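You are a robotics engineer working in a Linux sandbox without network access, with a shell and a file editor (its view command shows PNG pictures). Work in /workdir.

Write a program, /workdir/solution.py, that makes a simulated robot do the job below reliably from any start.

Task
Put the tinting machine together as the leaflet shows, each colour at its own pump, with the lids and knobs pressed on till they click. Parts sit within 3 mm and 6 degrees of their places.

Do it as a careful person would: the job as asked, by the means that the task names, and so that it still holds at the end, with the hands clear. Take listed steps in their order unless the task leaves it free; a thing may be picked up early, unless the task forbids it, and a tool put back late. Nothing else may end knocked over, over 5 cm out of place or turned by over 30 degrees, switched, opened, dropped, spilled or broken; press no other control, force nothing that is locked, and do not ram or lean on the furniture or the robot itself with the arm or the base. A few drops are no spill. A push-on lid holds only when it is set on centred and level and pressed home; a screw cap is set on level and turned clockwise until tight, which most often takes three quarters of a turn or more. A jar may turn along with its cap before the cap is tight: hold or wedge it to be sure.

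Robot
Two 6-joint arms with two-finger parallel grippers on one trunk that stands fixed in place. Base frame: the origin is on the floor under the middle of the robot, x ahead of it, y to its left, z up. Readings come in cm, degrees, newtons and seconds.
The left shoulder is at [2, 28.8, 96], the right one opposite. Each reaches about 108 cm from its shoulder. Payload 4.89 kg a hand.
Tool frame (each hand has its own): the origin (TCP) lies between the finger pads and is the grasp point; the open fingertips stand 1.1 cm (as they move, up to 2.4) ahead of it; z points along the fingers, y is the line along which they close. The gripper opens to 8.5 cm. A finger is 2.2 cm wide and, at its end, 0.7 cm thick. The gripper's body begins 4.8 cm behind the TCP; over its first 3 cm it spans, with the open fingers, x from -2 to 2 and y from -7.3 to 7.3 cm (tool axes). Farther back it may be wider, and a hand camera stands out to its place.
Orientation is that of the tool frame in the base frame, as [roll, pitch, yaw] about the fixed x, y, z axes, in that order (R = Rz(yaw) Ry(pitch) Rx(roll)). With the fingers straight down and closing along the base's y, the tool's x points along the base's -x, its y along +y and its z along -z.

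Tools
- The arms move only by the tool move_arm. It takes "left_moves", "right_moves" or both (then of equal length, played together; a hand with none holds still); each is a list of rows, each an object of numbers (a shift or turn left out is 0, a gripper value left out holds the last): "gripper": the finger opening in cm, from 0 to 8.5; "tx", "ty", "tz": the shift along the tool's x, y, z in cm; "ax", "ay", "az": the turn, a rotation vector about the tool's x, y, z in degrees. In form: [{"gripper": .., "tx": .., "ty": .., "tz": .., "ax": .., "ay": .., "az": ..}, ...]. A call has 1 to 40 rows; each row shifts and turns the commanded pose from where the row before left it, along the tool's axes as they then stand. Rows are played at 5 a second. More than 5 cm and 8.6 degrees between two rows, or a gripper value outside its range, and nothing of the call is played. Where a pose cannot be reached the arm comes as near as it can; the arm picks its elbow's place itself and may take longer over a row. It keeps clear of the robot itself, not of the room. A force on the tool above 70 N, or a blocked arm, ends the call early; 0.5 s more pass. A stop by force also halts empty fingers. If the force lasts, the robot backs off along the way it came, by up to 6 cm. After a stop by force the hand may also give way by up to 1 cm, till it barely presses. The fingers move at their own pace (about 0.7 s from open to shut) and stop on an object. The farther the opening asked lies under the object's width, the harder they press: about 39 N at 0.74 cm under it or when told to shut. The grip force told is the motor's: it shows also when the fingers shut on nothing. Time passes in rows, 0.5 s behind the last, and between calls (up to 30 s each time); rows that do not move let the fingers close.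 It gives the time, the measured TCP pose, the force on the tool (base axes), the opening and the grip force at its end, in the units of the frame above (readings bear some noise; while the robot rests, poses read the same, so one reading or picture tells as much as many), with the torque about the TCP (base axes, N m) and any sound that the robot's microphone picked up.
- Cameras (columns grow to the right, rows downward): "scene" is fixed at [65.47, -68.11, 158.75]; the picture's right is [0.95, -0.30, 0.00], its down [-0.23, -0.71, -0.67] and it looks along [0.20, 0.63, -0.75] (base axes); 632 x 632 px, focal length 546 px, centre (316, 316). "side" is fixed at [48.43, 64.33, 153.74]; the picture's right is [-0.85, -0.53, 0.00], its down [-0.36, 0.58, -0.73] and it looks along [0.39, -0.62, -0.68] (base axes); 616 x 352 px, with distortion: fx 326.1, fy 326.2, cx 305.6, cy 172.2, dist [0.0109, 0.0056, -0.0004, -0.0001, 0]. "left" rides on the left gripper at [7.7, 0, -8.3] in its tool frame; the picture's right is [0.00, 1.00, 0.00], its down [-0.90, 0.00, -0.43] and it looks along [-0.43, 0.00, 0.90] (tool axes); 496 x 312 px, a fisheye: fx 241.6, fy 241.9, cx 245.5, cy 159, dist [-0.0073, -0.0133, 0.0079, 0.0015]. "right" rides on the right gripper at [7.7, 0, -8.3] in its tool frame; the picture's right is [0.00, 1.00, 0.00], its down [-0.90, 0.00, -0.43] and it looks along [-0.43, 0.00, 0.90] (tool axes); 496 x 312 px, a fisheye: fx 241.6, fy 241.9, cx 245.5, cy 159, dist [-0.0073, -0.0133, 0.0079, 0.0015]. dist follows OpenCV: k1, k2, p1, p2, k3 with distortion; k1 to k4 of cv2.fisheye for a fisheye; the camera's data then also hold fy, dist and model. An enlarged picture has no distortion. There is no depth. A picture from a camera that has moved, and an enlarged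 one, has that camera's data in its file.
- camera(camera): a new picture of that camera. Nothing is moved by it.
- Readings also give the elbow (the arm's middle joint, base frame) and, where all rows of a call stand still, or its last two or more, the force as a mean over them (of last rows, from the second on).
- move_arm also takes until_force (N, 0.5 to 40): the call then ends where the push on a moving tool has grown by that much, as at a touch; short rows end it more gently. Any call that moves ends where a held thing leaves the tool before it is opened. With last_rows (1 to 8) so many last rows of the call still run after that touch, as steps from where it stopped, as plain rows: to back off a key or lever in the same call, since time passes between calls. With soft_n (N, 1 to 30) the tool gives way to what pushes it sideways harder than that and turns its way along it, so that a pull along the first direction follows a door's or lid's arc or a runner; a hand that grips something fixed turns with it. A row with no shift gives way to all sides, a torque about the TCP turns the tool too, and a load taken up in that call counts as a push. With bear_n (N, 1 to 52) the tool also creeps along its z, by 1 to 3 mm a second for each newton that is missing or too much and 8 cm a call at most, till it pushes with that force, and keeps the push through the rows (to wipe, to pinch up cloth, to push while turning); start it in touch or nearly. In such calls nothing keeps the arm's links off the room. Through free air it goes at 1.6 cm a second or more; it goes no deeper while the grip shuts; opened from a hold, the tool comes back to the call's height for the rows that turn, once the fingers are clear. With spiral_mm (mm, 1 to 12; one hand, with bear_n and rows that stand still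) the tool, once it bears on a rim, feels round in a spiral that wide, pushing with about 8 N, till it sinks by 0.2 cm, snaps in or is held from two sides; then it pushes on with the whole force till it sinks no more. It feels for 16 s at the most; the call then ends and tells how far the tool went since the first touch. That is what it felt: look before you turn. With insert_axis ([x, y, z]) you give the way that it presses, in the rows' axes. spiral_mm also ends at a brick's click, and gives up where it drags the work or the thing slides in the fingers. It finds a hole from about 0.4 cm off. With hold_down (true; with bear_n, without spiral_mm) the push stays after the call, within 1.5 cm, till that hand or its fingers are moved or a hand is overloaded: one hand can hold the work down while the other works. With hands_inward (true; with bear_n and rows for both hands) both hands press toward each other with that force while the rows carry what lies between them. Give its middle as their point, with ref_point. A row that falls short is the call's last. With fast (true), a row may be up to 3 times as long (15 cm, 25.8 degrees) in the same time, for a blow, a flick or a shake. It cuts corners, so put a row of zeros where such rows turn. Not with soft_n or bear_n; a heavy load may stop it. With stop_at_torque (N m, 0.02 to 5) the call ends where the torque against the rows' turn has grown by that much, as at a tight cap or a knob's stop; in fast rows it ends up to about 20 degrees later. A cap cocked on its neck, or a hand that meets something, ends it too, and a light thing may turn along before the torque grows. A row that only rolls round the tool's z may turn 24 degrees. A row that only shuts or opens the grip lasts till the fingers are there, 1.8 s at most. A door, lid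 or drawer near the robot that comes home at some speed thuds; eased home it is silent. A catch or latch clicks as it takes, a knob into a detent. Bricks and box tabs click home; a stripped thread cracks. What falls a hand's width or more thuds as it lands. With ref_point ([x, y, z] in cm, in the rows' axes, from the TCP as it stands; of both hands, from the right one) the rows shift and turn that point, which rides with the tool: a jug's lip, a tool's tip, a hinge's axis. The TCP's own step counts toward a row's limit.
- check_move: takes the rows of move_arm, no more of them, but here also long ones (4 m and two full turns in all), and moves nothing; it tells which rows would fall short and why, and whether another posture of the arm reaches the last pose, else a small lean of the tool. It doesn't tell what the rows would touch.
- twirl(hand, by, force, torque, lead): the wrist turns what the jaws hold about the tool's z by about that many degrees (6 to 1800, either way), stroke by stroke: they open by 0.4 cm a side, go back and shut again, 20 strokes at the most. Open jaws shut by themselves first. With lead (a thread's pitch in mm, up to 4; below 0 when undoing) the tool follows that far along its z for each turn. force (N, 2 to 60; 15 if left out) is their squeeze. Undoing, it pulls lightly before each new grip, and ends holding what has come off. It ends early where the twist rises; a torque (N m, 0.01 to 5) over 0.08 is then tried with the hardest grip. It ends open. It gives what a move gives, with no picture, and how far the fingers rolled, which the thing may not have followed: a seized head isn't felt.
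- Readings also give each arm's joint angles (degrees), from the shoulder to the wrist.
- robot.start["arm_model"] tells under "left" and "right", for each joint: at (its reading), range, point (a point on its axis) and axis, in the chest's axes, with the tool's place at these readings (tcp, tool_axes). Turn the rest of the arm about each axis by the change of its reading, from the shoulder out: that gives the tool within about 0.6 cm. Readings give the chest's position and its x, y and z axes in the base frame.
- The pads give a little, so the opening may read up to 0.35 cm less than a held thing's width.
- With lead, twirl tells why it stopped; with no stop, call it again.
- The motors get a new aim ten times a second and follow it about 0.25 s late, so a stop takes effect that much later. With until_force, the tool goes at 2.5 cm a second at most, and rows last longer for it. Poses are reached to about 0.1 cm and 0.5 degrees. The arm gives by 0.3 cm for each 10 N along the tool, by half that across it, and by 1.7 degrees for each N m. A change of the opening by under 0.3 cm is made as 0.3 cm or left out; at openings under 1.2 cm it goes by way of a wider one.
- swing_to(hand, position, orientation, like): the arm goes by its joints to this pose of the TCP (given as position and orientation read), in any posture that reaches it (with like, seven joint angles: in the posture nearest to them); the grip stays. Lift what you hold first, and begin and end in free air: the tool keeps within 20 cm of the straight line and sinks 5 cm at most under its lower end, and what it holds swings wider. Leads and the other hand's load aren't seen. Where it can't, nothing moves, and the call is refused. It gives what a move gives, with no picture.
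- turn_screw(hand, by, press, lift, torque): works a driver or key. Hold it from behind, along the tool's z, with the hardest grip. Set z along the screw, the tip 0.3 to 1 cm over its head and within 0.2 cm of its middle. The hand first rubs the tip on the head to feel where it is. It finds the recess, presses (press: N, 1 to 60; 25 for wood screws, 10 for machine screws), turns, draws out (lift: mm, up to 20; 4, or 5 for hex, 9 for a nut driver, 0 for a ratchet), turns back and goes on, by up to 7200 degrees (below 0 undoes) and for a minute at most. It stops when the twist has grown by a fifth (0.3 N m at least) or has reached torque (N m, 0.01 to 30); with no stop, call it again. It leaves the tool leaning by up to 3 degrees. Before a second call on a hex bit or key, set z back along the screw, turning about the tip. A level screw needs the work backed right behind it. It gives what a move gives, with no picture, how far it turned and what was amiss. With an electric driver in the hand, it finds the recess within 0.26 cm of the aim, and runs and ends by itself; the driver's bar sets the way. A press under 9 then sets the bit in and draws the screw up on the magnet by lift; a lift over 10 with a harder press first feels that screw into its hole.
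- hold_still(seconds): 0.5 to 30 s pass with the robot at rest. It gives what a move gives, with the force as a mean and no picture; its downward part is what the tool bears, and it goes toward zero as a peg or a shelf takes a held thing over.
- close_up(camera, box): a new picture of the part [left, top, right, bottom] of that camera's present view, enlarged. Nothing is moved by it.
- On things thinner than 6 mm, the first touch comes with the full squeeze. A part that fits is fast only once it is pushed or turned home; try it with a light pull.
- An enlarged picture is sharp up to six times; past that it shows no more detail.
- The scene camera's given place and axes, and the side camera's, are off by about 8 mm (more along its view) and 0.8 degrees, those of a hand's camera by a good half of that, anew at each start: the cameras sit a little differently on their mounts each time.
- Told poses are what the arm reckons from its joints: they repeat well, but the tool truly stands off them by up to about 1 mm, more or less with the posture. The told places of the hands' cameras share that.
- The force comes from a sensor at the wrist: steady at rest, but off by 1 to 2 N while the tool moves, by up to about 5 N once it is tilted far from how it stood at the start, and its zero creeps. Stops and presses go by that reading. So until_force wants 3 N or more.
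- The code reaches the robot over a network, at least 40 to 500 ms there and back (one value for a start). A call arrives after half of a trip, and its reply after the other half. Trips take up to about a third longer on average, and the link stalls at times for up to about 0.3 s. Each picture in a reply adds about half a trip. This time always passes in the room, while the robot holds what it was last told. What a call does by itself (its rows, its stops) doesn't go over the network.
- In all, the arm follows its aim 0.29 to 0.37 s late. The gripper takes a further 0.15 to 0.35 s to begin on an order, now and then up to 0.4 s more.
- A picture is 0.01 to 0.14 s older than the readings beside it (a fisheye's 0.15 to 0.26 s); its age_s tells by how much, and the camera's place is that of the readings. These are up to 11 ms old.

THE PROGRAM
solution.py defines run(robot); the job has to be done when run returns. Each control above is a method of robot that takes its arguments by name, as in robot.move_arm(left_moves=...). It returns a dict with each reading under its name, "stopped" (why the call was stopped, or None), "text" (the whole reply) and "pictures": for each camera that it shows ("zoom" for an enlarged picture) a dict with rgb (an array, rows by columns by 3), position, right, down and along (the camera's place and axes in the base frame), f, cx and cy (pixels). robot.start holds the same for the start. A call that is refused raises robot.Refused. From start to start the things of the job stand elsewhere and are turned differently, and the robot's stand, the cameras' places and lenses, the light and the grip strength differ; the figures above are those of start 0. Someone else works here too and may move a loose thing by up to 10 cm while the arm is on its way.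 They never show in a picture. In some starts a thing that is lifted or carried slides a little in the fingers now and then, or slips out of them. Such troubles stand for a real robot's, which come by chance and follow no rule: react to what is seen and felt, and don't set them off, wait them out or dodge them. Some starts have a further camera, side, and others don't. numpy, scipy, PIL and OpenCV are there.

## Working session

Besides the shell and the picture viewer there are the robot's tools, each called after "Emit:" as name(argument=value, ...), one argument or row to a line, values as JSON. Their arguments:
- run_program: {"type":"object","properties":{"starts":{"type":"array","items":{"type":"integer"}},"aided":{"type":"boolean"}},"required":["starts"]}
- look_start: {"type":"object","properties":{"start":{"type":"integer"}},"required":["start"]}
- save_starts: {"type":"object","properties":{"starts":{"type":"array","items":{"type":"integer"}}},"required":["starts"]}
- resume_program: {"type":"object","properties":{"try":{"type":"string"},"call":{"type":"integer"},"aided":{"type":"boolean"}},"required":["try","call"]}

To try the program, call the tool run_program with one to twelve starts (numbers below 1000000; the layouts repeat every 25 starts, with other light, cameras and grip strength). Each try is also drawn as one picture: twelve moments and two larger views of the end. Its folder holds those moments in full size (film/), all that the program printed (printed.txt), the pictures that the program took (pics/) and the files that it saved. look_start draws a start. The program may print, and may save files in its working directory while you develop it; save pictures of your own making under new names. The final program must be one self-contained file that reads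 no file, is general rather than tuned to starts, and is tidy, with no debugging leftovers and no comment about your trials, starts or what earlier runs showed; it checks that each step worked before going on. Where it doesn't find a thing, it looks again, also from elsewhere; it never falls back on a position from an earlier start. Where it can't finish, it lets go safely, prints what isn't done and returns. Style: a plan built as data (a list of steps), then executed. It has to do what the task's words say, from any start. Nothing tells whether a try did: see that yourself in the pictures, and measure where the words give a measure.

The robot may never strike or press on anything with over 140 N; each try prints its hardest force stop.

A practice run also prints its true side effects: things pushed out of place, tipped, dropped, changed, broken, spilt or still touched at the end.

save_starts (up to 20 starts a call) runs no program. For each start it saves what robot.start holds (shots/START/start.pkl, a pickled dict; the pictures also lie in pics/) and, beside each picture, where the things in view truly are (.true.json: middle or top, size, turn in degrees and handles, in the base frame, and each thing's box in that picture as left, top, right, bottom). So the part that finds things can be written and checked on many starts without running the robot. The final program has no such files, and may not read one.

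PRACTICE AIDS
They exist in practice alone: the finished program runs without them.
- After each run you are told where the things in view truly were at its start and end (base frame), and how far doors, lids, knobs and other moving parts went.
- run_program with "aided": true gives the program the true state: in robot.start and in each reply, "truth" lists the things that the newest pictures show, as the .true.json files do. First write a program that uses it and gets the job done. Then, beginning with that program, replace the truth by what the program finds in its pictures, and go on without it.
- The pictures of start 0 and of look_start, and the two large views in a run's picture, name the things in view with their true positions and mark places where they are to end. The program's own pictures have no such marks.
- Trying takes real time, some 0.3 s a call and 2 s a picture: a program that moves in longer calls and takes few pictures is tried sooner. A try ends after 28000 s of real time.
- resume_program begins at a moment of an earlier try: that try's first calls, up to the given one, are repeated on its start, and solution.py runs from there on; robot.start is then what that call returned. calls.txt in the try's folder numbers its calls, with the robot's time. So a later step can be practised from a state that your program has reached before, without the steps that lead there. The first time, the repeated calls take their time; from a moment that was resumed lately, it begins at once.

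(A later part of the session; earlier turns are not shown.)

```bash
cd /workdir; ls; ls dev; ls runs | tail -20; wc -l dev/p*.py dev/trace.py; cat runs/013_start8/trace.txt | cut -c1-220 | head -200
```

```text
__pycache__
dev
lm.py
mont.py
pics
runs
shots
solution.py
start0
tab.py
base0.py
cols.pkl
dims.py
exp1.py
exp_base.py
fitdims.py
mk.sh
off.py
p1_math.py
p2_shapes.py
p3_view.py
p4_arm.py
p5_find.py
p6_bench.py
p7_plan.py
p8_job.py
par.sh
survey0.py
survey1.py
survey2.py
t10.py
t11.py
t12.py
t13.py
t14.py
t15.py
t16.py
t2.py
t3.py
t4.py
t5.py
t6.py
t7.py
t8.py
t9.py
t_ik.py
trace.py
worlds
011_start41
011_start42
011_start45
011_start46
011_start47
011_start48
012_start0
012_start10
012_start12
012_start14
012_start15
012_start18
012_start19
012_start2
012_start24
012_start4
012_start6
012_start9
013_start21
013_start8
   95 dev/p1_math.py
  284 dev/p2_shapes.py
  213 dev/p3_view.py
  204 dev/p4_arm.py
  142 dev/p5_find.py
  185 dev/p6_bench.py
  193 dev/p7_plan.py
  364 dev/p8_job.py
   67 dev/trace.py
 1747 total
  65.7   SEARCH EVERYWHERE ['red canister', 'yellow canister', 'blue canister', 'paddle', 'paddle', 'paddle', 'lid', 'lid', 'lid', 'knob', 'knob', 'knob', 'red plunger', 'yellow plunger', 'blue plunger']
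 130.1   locate red canister False
 130.1   SEARCH EVERYWHERE ['red canister', 'yellow canister', 'blue canister', 'paddle', 'paddle', 'paddle', 'lid', 'lid', 'lid', 'knob', 'knob', 'knob', 'red plunger', 'yellow plunger', 'blue plunger']
 199.6    located [83.38 30.76 84.79] err [ 0.08 -0.04  0.09] tilt 0.0/0 pic 44
 199.6   locate yellow canister [86.02 40.38 84.79]
 242.0    located [85.91 40.38 84.78] err [ 0.01 -0.02  0.08] tilt 0.0/0 pic 47
 242.0   locate blue canister [86.37 21.49 84.79]
 250.6    located [86.36 21.46 84.77] err [ 0.06 -0.04  0.07] tilt 0.0/0 pic 50
 250.6 pick red canister [83.4 30.8 84.8] t0 left cost 0.3 w5.2 th-0 lean0 station -9.0
 254.3    hover e0.67 p0.98 ev89 moved [-0.07  0.03 -0.  ] err [ 0.02 -0.01  0.09] tilt 0.0/0 pic 51
 266.2    width 5.21 F [1.  0.6 1.5]
 271.2    hold e0.54 p0.96 ev50 foot moved [ 0.01 -0.03 -0.08] swung 0.3 err [ 0.05 -0.02  0.04] tilt 0.3/0 pic 52
 271.2    seat moved [ 0.04 -0.03 -0.01]
 285.8        move_arm {'until_force': 6} STOP stopped in row 8 (left hand): the force on the tool changed by as much heard None F [0.7, 0.7, 1.0] at [79.74, 10.95, 90.74]
 285.8    short -0.04 {'search': False} F [0.7 0.7 1. ] lateral [-0.05 -0.02]
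 289.7    mounted e0.55 p0.98 ev64 off [ 0.01 -0.02 -0.08] tilt 0.2 err [ 0.11 -0.04  0.11] tilt 0.0/0 pic 53
 289.7 pick yellow canister [85.9 40.4 84.8] t0 left cost 0.1 w5.2 th0 lean0 station 0.0
 292.6    hover e0.68 p0.94 ev89 moved [ 0.01  0.   -0.  ] err [ 0.02 -0.01  0.08] tilt 0.1/0 pic 54
 302.9    width 5.16 F [0.6 0.5 0.6]
 309.1    hold e0.46 p0.98 ev42 foot moved [ 0.01 -0.    0.  ] swung 0.2 err [-0.   -0.03  0.08] tilt 0.4/0 pic 55
 309.1    seat moved [-0.03  0.05  0.04]
 319.2    short -0.08 {'search': False} F [0.1 0.3 5.9] lateral [ 0.01 -0.01]
 323.6    mounted e0.55 p0.98 ev64 off [ 0.01 -0.07 -0.1 ] tilt 0.4 err [-0.01  0.01  0.11] tilt 0.0/0 pic 56
 323.6 pick blue canister [86.4 21.5 84.8] t0 left cost 0.4 w5.2 th10 lean10 station 9.0
 326.1    hover e0.48 p0.97 ev63 moved [-0.04  0.03 -0.06] err [ 0.02 -0.01  0.01] tilt 0.4/0 pic 57
 333.6    width 5.21 F [1.  1.  0.8]
 339.6    hold e0.50 p0.94 ev46 foot moved [ 0.04 -0.02  0.05] swung 0.3 err [ 0.06 -0.05  0.1 ] tilt 0.3/0 pic 58
 339.6    seat moved [-0.05 -0.01  0.02]
 351.1    short -0.08 {'search': False} F [0.8 0.1 3.9] lateral [-0.   -0.02]
 355.4    mounted e0.57 p0.93 ev61 off [-0.13  0.07 -0.06] tilt 0.9 err [0.05 0.   0.11] tilt 0.0/0 pic 59
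 355.4   locate paddle [ 83.43 -26.    85.84]
 370.1    located [ 83.4  -26.03  85.84] err [-0.   -0.03  0.14] tilt 0.0/0 pic 62
 370.1   locate paddle [ 87.16 -18.29  85.84]
 379.2    located [ 87.09 -18.35  85.84] err [-0.01 -0.05  0.14] tilt 0.0/0 pic 65
 379.2   locate paddle [ 87.35 -37.8   85.84]
 388.1    located [ 87.3  -37.83  85.85] err [ 0.   -0.03  0.15] tilt 0.0/0 pic 68
 388.1 pick paddle [ 83.4 -26.   85.8] t0 right cost 2.5 w0.76 th20 lean20 station -9.0
 391.9    hover e0.55 p0.93 ev46 moved [-0.02  0.   -0.  ] err [-0.02 -0.03  0.14] tilt 0.0/0 pic 69
 399.4    width 0.81 F [1.1 0.  1.1]
 405.4    hold e0.56 p0.93 ev42 foot moved [-0.04 -0.12  0.09] swung 0.6 err [-0.13 -0.07  0.13] tilt 0.7/1 pic 70
 405.4    seat moved [ 0.   -0.05  0.03]
 422.0        move_arm {'until_force': 6} STOP stopped in row 7 (right hand): the force on the tool changed by as muc heard None F [-0.1, 0.7, 1.8] at [79.57, 10.95, 94.68]
 422.0    short 0.06 {'search': False} F [-0.1  0.7  1.8] lateral [-0.08  0.09]
 425.7    mounted e0.47 p0.38 ev20 off [-0.07  0.04  0.15] tilt 0.6 err [-0.02 -0.14  0.13] tilt 0.0/0 pic 71
 425.7 pick paddle [ 87.3 -37.8  85.8] t0 right cost 1.8 w0.76 th10 lean10 station 0.0
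 429.7    hover e0.67 p0.98 ev57 moved [ 0.04  0.   -0.01] err [ 0.04 -0.03  0.13] tilt 0.1/0 pic 72
 441.4    width 0.81 F [0.6 0.8 1.5]
 447.5    hold e0.61 p0.94 ev47 foot moved [-0.06 -0.07  0.06] swung 0.3 err [-0.08 -0.01  0.13] tilt 0.6/0 pic 73
 447.5    seat moved [0.09 0.04 0.  ]
 461.1        move_arm {'until_force': 6} STOP stopped in row 8 (right hand): the force on the tool changed by as muc heard None F [0.4, 0.8, 1.9] at [79.63, 1.91, 94.56]
 461.1    short 0.05 {'search': False} F [0.4 0.8 1.9] lateral [0.03 0.01]
 465.1    mounted e0.41 p0.20 ev19 off [-0.04  0.01  0.25] tilt 0.5 err [ 0.02 -0.02  0.13] tilt 0.0/0 pic 74
 465.1 pick paddle [ 87.1 -18.3  85.8] t0 right cost 1.3 w0.76 th-0 lean0 station 9.0
 467.6    hover e0.65 p0.94 ev52 moved [0.02 0.03 0.04] err [ 0.01 -0.02  0.18] tilt 0.0/0 pic 75
 476.7    width 0.81 F [0.  0.9 1.4]
 481.5    hold e0.58 p0.94 ev42 foot moved [-0.02 -0.05  0.  ] swung 0.3 err [-0.01  0.02  0.13] tilt 0.5/1 pic 76
 481.5    seat moved [-0.02  0.06  0.01]
 495.0        move_arm {'until_force': 6} STOP stopped in row 7 (right hand): the force on the tool changed by as muc heard None F [0.9, 0.9, 1.1] at [79.84, -6.93, 94.5]
 495.0    short 0.02 {'search': False} F [0.9 0.9 1.1] lateral [0.01 0.03]
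 499.1    mounted e0.46 p0.36 ev22 off [-0.1  -0.02  0.34] tilt 0.1 err [ 0.04 -0.06  0.13] tilt 0.0/0 pic 77
 502.2    mounted e0.54 p0.51 ev19 off [-0.04  0.08  0.03] tilt 0.2 err [ 0.04 -0.06  0.13] tilt 0.0/0 pic 78
 502.2   locate lid [67.61 20.47 81.75]
 516.1    located [67.6  20.48 81.72] err [ 0.   -0.02  0.12] tilt 0.0/0 pic 81
 516.1 pick lid [67.6 20.5 81.7] t0 left cost 2.8 w5.88 th-0 lean0 station -9.0
 519.1    hover e0.67 p0.99 ev62 moved [ 0.02 -0.01 -0.03] err [ 0.02 -0.03  0.09] tilt 0.6/0 pic 82
 528.0    width 5.91 F [0.4 0.7 0.6]
 533.6    hold e0.49 p0.60 ev40 foot moved [0. 0. 0.] swung 0.0 err [ 0.02 -0.03  0.02] tilt 0.2/0 pic 83
 533.6 TROUBLE mount lid 1 of 3: the part is not seen in the hand
 544.9        move_arm {'until_force': 4} STOP stopped in row 19 (left hand): the force on the tool changed by as muc heard None F [0.6, 0.9, 0.5] at [79.62, 23.15, 83.21]
 548.8    set down [79.65 23.22 80.98] t0
 550.0   locate lid [79.62 23.15 81.69]
 556.9    located [79.62 23.14 81.72] err [0.02 0.04 0.12] tilt 0.0/0 pic 86
 556.9 pick lid [71.8 38.4 81.7] t0 left cost 2.8 w5.88 th0 lean0 station -9.0
 559.9    hover e0.62 p0.96 ev60 moved [-0.    0.01 -0.  ] err [ 0.04 -0.03  0.14] tilt 0.0/0 pic 87
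 571.6    width 5.91 F [0.8 0.7 0.3]
 577.3    hold e0.49 p0.55 ev39 foot moved [0. 0. 0.] swung 0.0 err [0.02 0.02 0.09] tilt 0.1/0 pic 88
 577.3 TROUBLE mount lid 1 of 3: the part is not seen in the hand
 588.6        move_arm {'until_force': 4} STOP stopped in row 20 (left hand): the force on the tool changed by as muc heard None F [1.0, 0.7, 0.9] at [79.66, 35.74, 83.23]
 592.8    set down [79.65 35.72 80.98] t0
 594.0   locate lid [79.67 35.74 81.77]
 600.7    located [79.64 35.71 81.71] err [0.04 0.01 0.11] tilt 0.0/0 pic 91
 600.7 pick lid [71.9 29.6 81.7] t0 left cost 2.7 w5.88 th-0 lean0 station -9.0
 603.6    hover e0.65 p0.99 ev61 moved [0.01 0.   0.  ] err [ 0.06 -0.02  0.14] tilt 0.0/0 pic 92
 612.5    width 5.91 F [0.4 0.7 0.9]
 617.9    hold e0.49 p0.52 ev39 foot moved [0. 0. 0.] swung 0.0 err [ 0.02 -0.05  0.14] tilt 0.1/0 pic 93
 617.9 TROUBLE mount lid 1 of 3: the part is not seen in the hand
 629.8        move_arm {'until_force': 4} STOP stopped in row 19 (left hand): the force on the tool changed by as muc heard None F [0.7, 0.9, 0.5] at [70.72, 28.21, 83.2]
 633.7    set down [70.65 28.21 80.98] t0
 634.9   locate lid [70.7  28.21 81.77]
 641.9    located [70.67 28.22 81.73] err [-0.03  0.02  0.13] tilt 0.0/0 pic 96
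 641.9 pick lid [70.7 28.2 81.7] t0 left cost 2.7 w5.88 th0 lean0 station -9.0
 644.9    hover e0.65 p0.98 ev62 moved [ 0.01 -0.03  0.  ] err [-0.02 -0.01  0.13] tilt 0.0/0 pic 97
 652.2    width 5.91 F [0.8 1.  0.9]
 657.6    hold e0.50 p0.59 ev41 foot moved [0. 0. 0.] swung 0.0 err [0.02 0.05 0.07] tilt 0.4/0 pic 98
 657.6 TROUBLE mount lid 1 of 3: the part is not seen in the hand
 669.7        move_arm {'until_force': 4} STOP stopped in row 21 (left hand): the force on the tool changed by as muc heard None F [0.7, 1.0, 0.2] at [70.72, 28.25, 83.23]
 673.5    set down [70.65 28.21 80.98] t0
 674.7   locate lid [70.64 28.25 81.72]
 681.6    located [70.61 28.25 81.73] err [ 0.01 -0.05  0.13] tilt 0.0/0 pic 101
 681.6 pick lid [70.6 28.2 81.7] t0 left cost 2.7 w5.88 th-0 lean0 station -9.0
 684.6    hover e0.65 p0.99 ev62 moved [0.04 0.   0.  ] err [ 0.06 -0.05  0.13] tilt 0.0/0 pic 102
 693.7    width 5.91 F [0.6 0.5 0.3]
 699.1    hold e0.49 p0.53 ev40 foot moved [0. 0. 0.] swung 0.0 err [ 0.04 -0.01  0.11] tilt 0.4/1 pic 103
 699.1 TROUBLE mount lid 1 of 3: the part is not seen in the hand
 711.2        move_arm {'until_force': 4} STOP stopped in row 20 (left hand): the force on the tool changed by as muc heard None F [0.5, 1.1, 0.6] at [70.65, 28.22, 83.19]
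 715.0    set down [70.65 28.21 80.98] t0
 716.1   locate lid [70.63 28.23 81.74]
 723.1    located [70.58 28.19 81.72] err [-0.02 -0.01  0.12] tilt 0.0/0 pic 106
 723.1 pick lid [70.6 28.2 81.7] t0 left cost 2.7 w5.88 th0 lean0 station -9.0
 726.1    hover e0.64 p0.99 ev61 moved [0.03 0.01 0.  ] err [0.02 0.01 0.13] tilt 0.0/0 pic 107
 736.2    width 5.91 F [0.8 0.5 0. ]
 741.6    hold e0.46 p0.43 ev37 foot moved [0. 0. 0.] swung 0.0 err [ 0.05 -0.05  0.08] tilt 0.3/0 pic 108
 741.6 TROUBLE mount lid 1 of 3: the part is not seen in the hand
 753.4        move_arm {'until_force': 4} STOP stopped in row 20 (left hand): the force on the tool changed by as muc heard None F [0.4, 0.6, 0.3] at [70.6, 28.23, 83.15]
 757.2    set down [70.65 28.21 80.98] t0
 761.9 TROUBLE Not done: mount lid 1 of 3; mount lid 2 of 3; mount lid 3 of 3; mount knob 1 of 3; mount knob 2 of 3; mount knob 3 of 3; mount plunger 1 of 3; mount plunger 2 of 3; mount plunger 3 of 3; take the hands awa
```

```bash
cd /workdir; cat dev/p8_job.py
```

```text
# ------------------------------------------------------------------ the job

class Job:
    def __init__(self, robot):
        self.hands = [Hand(robot, side) for side in SIDES]
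        self.bench = Bench()
        self.planner = Planner(self.bench, self.hands)
        self.scans = 0

    # -------------------------------------------------------------- getting about

    def park(self, hand):
        """Draws a hand back to its own side, out of the other's way."""
        rest = frame(hand.chain.base * [1, 1.25, 1] + [34, 0, 20], leaning(0, 0))
        if gap(hand.pose, rest)[0] > 2:
            hand.play(self.bench.way(hand, rest, hand.width), rest=0)

    def travel(self, hand, goal, width=None):
        for other in self.hands:
            if other is not hand:
                self.park(other)
        if not hand.play(self.bench.way(hand, goal, hand.width if width is None else width), grip=width) or hand.lost():
            raise Trouble("the hand was stopped on its way, or lost its hold")

    def look(self, hand, eye, target, half_angle=32, azimuth=0, lean=0):
        """Takes the empty hand's camera to a place, or as near as it gets, for a picture of the target."""
        for pose in hand.viewpoints(np.array(eye, float), target, azimuth, lean)[:200]:
            if self.bench.slack(hand, pose[None], 8.5)[0] > 1.0:
                self.travel(hand, pose, 8.5)
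                return hand.picture(target, half_angle)
        raise Trouble("no place to look from")

    def nearest_hand(self, point):
        return min(self.hands, key=lambda hand: np.linalg.norm(hand.chain.base - point))

    # -------------------------------------------------------------- finding the things

    def find_machine(self):
        """Looks for the machine from high above, from one place after another."""
        machine, (low, high) = self.bench.machine, WORK_AREA
        x, z = (low[0] + high[0]) / 2, high[2] + 24
        for y in (-4, 18, -24):
            target = np.array([x, y, low[2] + 8])
            view = self.look(self.nearest_hand(target), [x - 15, y, z], target, 36)
            turns = turn(np.outer(np.arange(0, 360, 8), UP))
            _, pose = Volume([view], low, high, 1.0).search(machine.shape, turns, 12, 1)[0]
            pose = fit(machine.shape, pose, [view], (1.2, 1, 0.8, 0.6, 0.4, 0.3, 0.2, 0.1), [3, 3, 3, 1, 1, 8])
            if likeness(machine.shape, pose, [view]).edges > 0.35:
                return frame(pose[:3, 3], axes_from(UP, pose[:3, 0]))
        raise Trouble("the machine was not found")

    def scan(self, hand):
        """Pictures of a hand's half of the bench, from other places each time."""
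        middle = (self.bench.machine if self.bench.tray.pose is None else self.bench.tray).pose[:3, 3]
        side, stagger = np.sign(hand.chain.base[1]), self.scans * 3.7 % 10
        rows = zip(side * (np.arange(5, 56, 10) - stagger), itertools.cycle(((-14, 0), (-3, 7))))
        return [self.look(hand, middle + [eye, y, 32], middle + [aim, y, 1]) for y, (eye, aim) in rows]

    def survey(self):
        """Finds the machine, calibrates the cameras on it, and finds the tray and the parts."""
        bench, machine = self.bench, self.bench.machine
        machine.pose = self.find_machine()
        bench.floor = machine.pose[2, 3] + TALLEST
        centre, close, wide = apply(machine.pose, UP), [], []
        for hand in reversed(self.hands):
            side = np.sign(hand.chain.base[1])
            close += [self.look(hand, centre + offset, centre, 34, azimuth, lean) for offset, azimuth, lean in (
                ([-4, 12 * side, 24], -60 * side, 5), ([-3, 3 * side, 25], 0, -10), ([-20, 0, 20], 0, 32),
                ([-7, -9 * side, 24], 45 * side, 10))]
            wide += self.scan(hand)
        calibrate([hand.camera for hand in self.hands], machine, close)
        if likeness(machine.shape, machine.pose, close).edges < 0.35:
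            raise Trouble("the pictures of the machine do not agree")
        bench.read_colours(close)
        bench.find_tray(close + wide)
        bench.find_parts(close + wide, *bench.tray.pose[:2, 3] + PARTS_AREA)
        if any(part.pose is None for part in bench.parts):
            self.search_everywhere()
        bench.floor = bench.table

    def search_everywhere(self):
        self.scans += 1
        views = [view for hand in self.hands for view in self.scan(hand)]
        self.bench.forget_absent(views)
        self.bench.find_parts(views, *self.bench.tray.pose[:2, 3] + PARTS_AREA, rise=ON_DECK)

    def search_near(self, point, radius):
        """Looks again at the parts within so many cm of a point."""
        bench, hand = self.bench, self.nearest_hand(point)
        target, height = np.r_[point[:2], max(point[2], bench.table + 2)], 17 + radius * 0.6
        views = [self.look(hand, target + offset, target, min(13 + 1.5 * radius, 35))
                 for offset in ([-14, -9, height], [-3, 0, height + 2], [-14, 9, height])]
        bench.forget_absent(views)
        bench.find_parts(views, point[:2] - radius - 5, point[:2] + radius + 5, rise=ON_DECK)

    def locate(self, part):
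        """Looks for a part around the place where it was last, in ever wider circles."""
        point, part.pose = None if part.pose is None else part.middle, None
        for radius in (3, 13) if point is not None else ():
            self.search_near(point, radius)
            if part.pose is not None:
                break
        else:
            self.search_everywhere()
        if part.pose is None:
            raise Trouble(f"a {part.kind.name} was not found")
        part.doubt = np.linalg.norm(part.views[0].pose[:3, 3] - part.middle) > 32 and part.doubt and point is None

    # -------------------------------------------------------------- measuring

    def sight_part(self, hand, part):
        """Corrects a part's pose by a last look before it is gripped. Returns how well it was seen."""
        view, others = hand.picture(part.middle, 26), self.bench.near(part.middle, 12, part, self.bench.tray)
        spread = LEVEL if self.bench.stands_on_tray(part) else (0.12, 0.12, 0.12, 1.5, 1.5, 3)
        pose = fit(part.shape, part.pose, [view], COARSE[1:], spread, others)
        like = likeness(part.shape, pose, [view], others)
        if like.score > LIKELY:
            part.pose = pose
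        return like

    def sight_hold(self, hand, view):
        """Corrects how the part sits in the hand, where it may have slid or swung. Returns how well it was seen."""
        part, found = hand.holding, []
        axis = part.pose[:3, 2]
        pinch = apply(hand.pose, [0, 0, fingertip(hand.width) - 0.7])
        pivot = frame(part.pose[:3, 3] + axis * np.dot(pinch - part.pose[:3, 3], axis),
                      axes_from(axis, np.cross(hand.pose[:3, 1], axis)))
        for slide, swing in itertools.product((0, -0.6, 0.6, -1.3), (0, -9, 9, -20, 20)):
            start = pivot @ frame(slide * UP, turn([0, swing, 0]))
            pose = fit(part.shape, start @ inverse(pivot) @ part.pose, [view], COARSE[2:], HELD, pivot=start)
            like = likeness(part.shape, pose, [view])
            found.append((like.evidence * (1.15 if slide == swing == 0 else 1), like, pose))
        _, like, pose = max(found, key=lambda row: row[0])
        if like.score > LIKELY:
            part.pose, hand.held = pose, inverse(hand.pose) @ pose
        return like

    def sight_seat(self, view, part, station):
        """The pose that a part has in its seat, as this picture shows the machine and the part's guide."""
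        bench, machine = self.bench, self.bench.machine
        others = bench.near(machine.middle, 15, machine, bench.tray)
        pose = fit(machine.shape, machine.pose, [view], COARSE, (0.5, 0.5, 0.1, 0.15, 0.15, 2), others)
        if likeness(machine.shape, pose, [view], others).edges < 0.25:
            raise Trouble("the machine is not where it was")
        bench.move_machine(pose)
        seat, guide = part.kind.seat_pose(pose, station), bench.mounted(part.kind.guide, station)
        if guide:
            place = fit(guide.shape, shifted(guide.pose, UP * (pose[2, 3] - machine.pose[2, 3])), [view], FINE,
                        (0.1, 0.1, 0.03, 0.3, 0.3, 4), bench.near(guide.middle, 15, guide, bench.tray))
            seat[:2, 3] = apply(place, guide.shape.height * UP)[:2]
        return frame(seat[:3, 3])

    def sight_mounted(self, part, views):
        """Whether pictures show a part in its seat."""
        others = self.bench.near(part.middle, 15, part, self.bench.tray)
        pose = fit(part.shape, part.pose, views, COARSE[1:], (0.12, 0.12, 0.5, 2, 2, 10), others)
        offset = pose[:3, 3] - part.pose[:3, 3]
        return likeness(part.shape, pose, views, others), offset, angle_between(pose[:3, 2], UP)

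    # -------------------------------------------------------------- handling

    def choose(self, kind):
        """The next move toward mounting a part of this kind, for a part whose pose is sure."""
        bench = self.bench
        for _ in range(5):
            loose = [part for part in bench.parts if part.kind is kind and part.station is None]
            wanted = [(part, station) for part in loose for station, colour in zip(STATIONS, bench.colours)
                      if part.pose is not None and part.colour in ("", colour) and not bench.mounted(kind.name, station)]
            unsure = next((part for part in loose if part.pose is None or part.doubt), None)
            if unsure is None:
                return self.planner.next_move(wanted)
            self.locate(unsure)
        raise Trouble(f"no clear sight of a {kind.name}")

    def pick(self, move):
        hand, part = move.hand, move.part
        grasp = inverse(part.pose) @ move.pick
        self.travel(hand, backed(move.pick, HOVER), move.width + PLAY)
        part.doubt = True
        if self.sight_part(hand, part).score < LIKELY:
            raise Trouble("the part is not where it was")
        goal = part.pose @ grasp
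        hand.settle(backed(goal, HOVER))
        if not (hand.feel(backed(goal, 1), 6, 0.5) and hand.feel(goal, 6)):
            if gap(hand.pose, goal)[0] > 0.4:
                raise Trouble("something is in the fingers' way")
            hand.slide(backed(hand.pose, 0.12))
        hand.take(part, move.width)
        self.lift(hand)

    def lift(self, hand):
        """Raises the held part straight up till it is clear of everything."""
        rises = np.arange(2, 11.0)
        points = apply(hand.holding.pose, hand.holding.shape.skin) + rises[:, None, None] * UP
        clear = self.bench.room(points, hand.holding).min(1) > 0.3
        hand.feel(shifted(hand.pose, rises[np.argmax(clear)] * UP), 25, 0.5)

    def line_up(self, hand, station, tool):
        """Holds the part over its seat and looks at both. Returns the tool's pose that seats it."""
        part = hand.holding
        rise = part.kind.entry + ABOVE
        for _ in range(3):
            seat = part.kind.seat_pose(self.bench.machine.pose, station)
            self.travel(hand, shifted(hand.tool_for(seat, tool), rise * UP))
            view = hand.picture(seat[:3, 3] + (rise - 0.5) * UP, 36)
            if self.sight_hold(hand, view).score < LIKELY:
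                raise Trouble("the part is not seen in the hand")
            seat = self.sight_seat(view, part, station)
            tool = hand.tool_for(seat, tool)
            if self.bench.slack(hand, np.array([tool, shifted(tool, rise * UP)]), hand.width, part).min() < -0.35:
                tool = self.planner.leave(hand, [seat], rise)[1]
            elif gap(hand.pose, tool)[1] < 6:
                return tool
        raise Trouble("the part keeps moving in the hand")

    def thread(self, hand, tool, search):
        """Lowers the held part toward its seat, feeling round for the way in if asked. Returns how far it falls short."""
        entry = hand.holding.kind.entry
        hand.slide(shifted(tool, (entry + ABOVE) * UP), 1.0)
        hand.slide(shifted(tool, (entry + 0.5) * UP), 1.0)
        hand.settle(shifted(tool, (entry + 0.5) * UP))
        entered = hand.feel(shifted(tool, max(entry - 1.3, 0.4) * UP), 5)
        if not entered and search:
            hand.play(np.empty((0, 4, 4)), bear_n=9, spiral_mm=4, insert_axis=(-hand.pose[2, :3]).tolist())
            tool, entered = shifted(hand.pose, (tool[2, 3] - hand.pose[2, 3]) * UP), True
        if entered and hand.feel(shifted(tool, 0.4 * UP), 10, 0.4):
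            hand.feel(shifted(tool, -0.35 * UP), 6)
        return hand.pose[2, 3] - tool[2, 3]

    def insert(self, move):
        hand, part, tool = move.hand, move.part, move.drop
        hand.sounds.clear()
        for attempt in range(4):
            tool = self.line_up(hand, move.station, tool)
            if self.thread(hand, tool, search=attempt > 0) < part.kind.short or "snap" in str(hand.sounds):
                break
            hand.feel(shifted(hand.pose, (tool[2, 3] + part.kind.entry + ABOVE - hand.pose[2, 3]) * UP), 25, 0.5)
        else:
            raise Trouble("the part does not go in")
        hand.let_go()
        seat = part.kind.seat_pose(self.bench.machine.pose, move.station)
        part.pose, part.station = frame(seat[:3, 3], axes_from(UP, part.pose[:3, 0])), move.station
        part.clicked = "snap" in str(hand.sounds)
        hand.slide(backed(hand.pose, HOVER), 1.0)

    def set_down(self, hand, goal, tool):
        part, tool = hand.holding, hand.tool_for(goal, tool)
        self.travel(hand, shifted(tool, 2.5 * UP))
        hand.feel(shifted(tool, -0.8 * UP), 4)
        hand.let_go()
        part.doubt = True
        hand.slide(backed(hand.pose, HOVER), 1.0)

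    def press(self, hand, part):
        """Presses a part home with the fingertips, until it clicks."""
        for force in (36, 50):
            cost, tool = self.planner.pressing(hand, part)
            if np.isinf(cost):
                raise Trouble("no room to press")
            self.travel(hand, shifted(tool, 2.5 * UP), part.kind.press[1])
            hand.sounds.clear()
            hand.settle(shifted(tool, 1.0 * UP))
            hand.feel(shifted(tool, -0.4 * UP), 4)
            give = unit(-UP - tool[:3, 2] * tool[2, 2])
            if force <= 40:
                hand.feel(shifted(hand.pose, 1.6 * give), force)
            else:
                hand.play(np.empty((0, 4, 4)), rest=10, bear_n=force)
            part.clicked = "snap" in str(hand.sounds)
            hand.slide(shifted(tool, 3 * UP), 1.0)
            if part.clicked:
                hand.slide(backed(tool, HOVER), 1.0, grip=6)
                return
        raise Trouble("it does not click")

    def check(self, hand, part):
        """Makes sure that a mounted part is in its seat, with a second look if the first leaves doubt."""
        views = [hand.picture(part.middle, 30)]
        for offset in (None, [-14, 9, 15], [-12, -9, 17]):
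            if offset:
                views = views[1:] + [self.look(hand, part.middle + offset, part.middle, 20)]
            like, offset, tilt = self.sight_mounted(part, views)
            if like.edges > 0.3 and np.linalg.norm(offset) < 0.35 and tilt < 5:
                part.done = True
                return
        part.station, part.doubt = None, True
        raise Trouble("it is not in its seat")

    def mount(self, kind, count):
        """Goes on until so many parts of a kind are mounted."""
        parts = [part for part in self.bench.parts if part.kind is kind]
        for _ in range(6):
            if sum(part.done for part in parts) >= count:
                return
            part = next((part for part in parts if part.station is not None and not part.done), None)
            hand = part and self.nearest_hand(part.middle)
            if part is None:
                move = self.choose(kind)
                hand, part = move.hand, move.part
                self.pick(move)
                if move.station is None:
                    self.set_down(hand, move.goal, move.drop)
                    continue
                self.insert(move)
            if kind.press and not part.clicked:
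                self.press(hand, part)
            self.check(hand, part)
        raise Trouble("no grip was found that mounts it")

    def free_hands(self):
        """After a trouble: sets down what is held, or looks for what was lost, and backs away."""
        for hand in self.hands:
            hand.play(np.empty((0, 4, 4)))
            part = hand.holding
            if hand.lost():
                hand.holding, part.doubt = None, True
                part.pose = shifted(part.pose, (self.bench.table + 3 - part.middle[2]) * UP)
            elif part:
                self.lift(hand)
                self.set_down(hand, *self.planner.leave(hand, self.planner.rest_poses(part, hand)))
            if self.bench.slack(hand, hand.pose[None], hand.width)[0] < 1:
                hand.feel(backed(hand.pose, 4), 25, 0.5)

    def withdraw(self):
        for hand in self.hands:
            self.park(hand)


@dataclass
class Step:
    name: str
    action: object
    arguments: tuple = ()
    attempts: int = 6


PLAN = ([Step("survey the bench", Job.survey, attempts=3)]
        + [Step(f"mount {kind.name} {count} of 3", Job.mount, (kind, count)) for kind in KINDS for count in (1, 2, 3)]
        + [Step("take the hands away", Job.withdraw, attempts=2)])


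def attempt(job, step, refused):
    """Carries out a step, freeing the hands and trying again after a trouble. Returns whether it is done."""
    for count in range(step.attempts):
        try:
            if count:
                job.free_hands()
            step.action(job, *step.arguments)
            return True
        except (Trouble, refused) as trouble:
            print(f"{step.name}: {trouble}")
    return False


def run(robot):
    job = Job(robot)
    for index, step in enumerate(PLAN):
        if not attempt(job, step, robot.Refused):
            attempt(job, Step("let go", Job.free_hands, attempts=2), robot.Refused)
            attempt(job, PLAN[-1], robot.Refused)
            print("Not done:", "; ".join(step.name for step in PLAN[index:]))
            return
```

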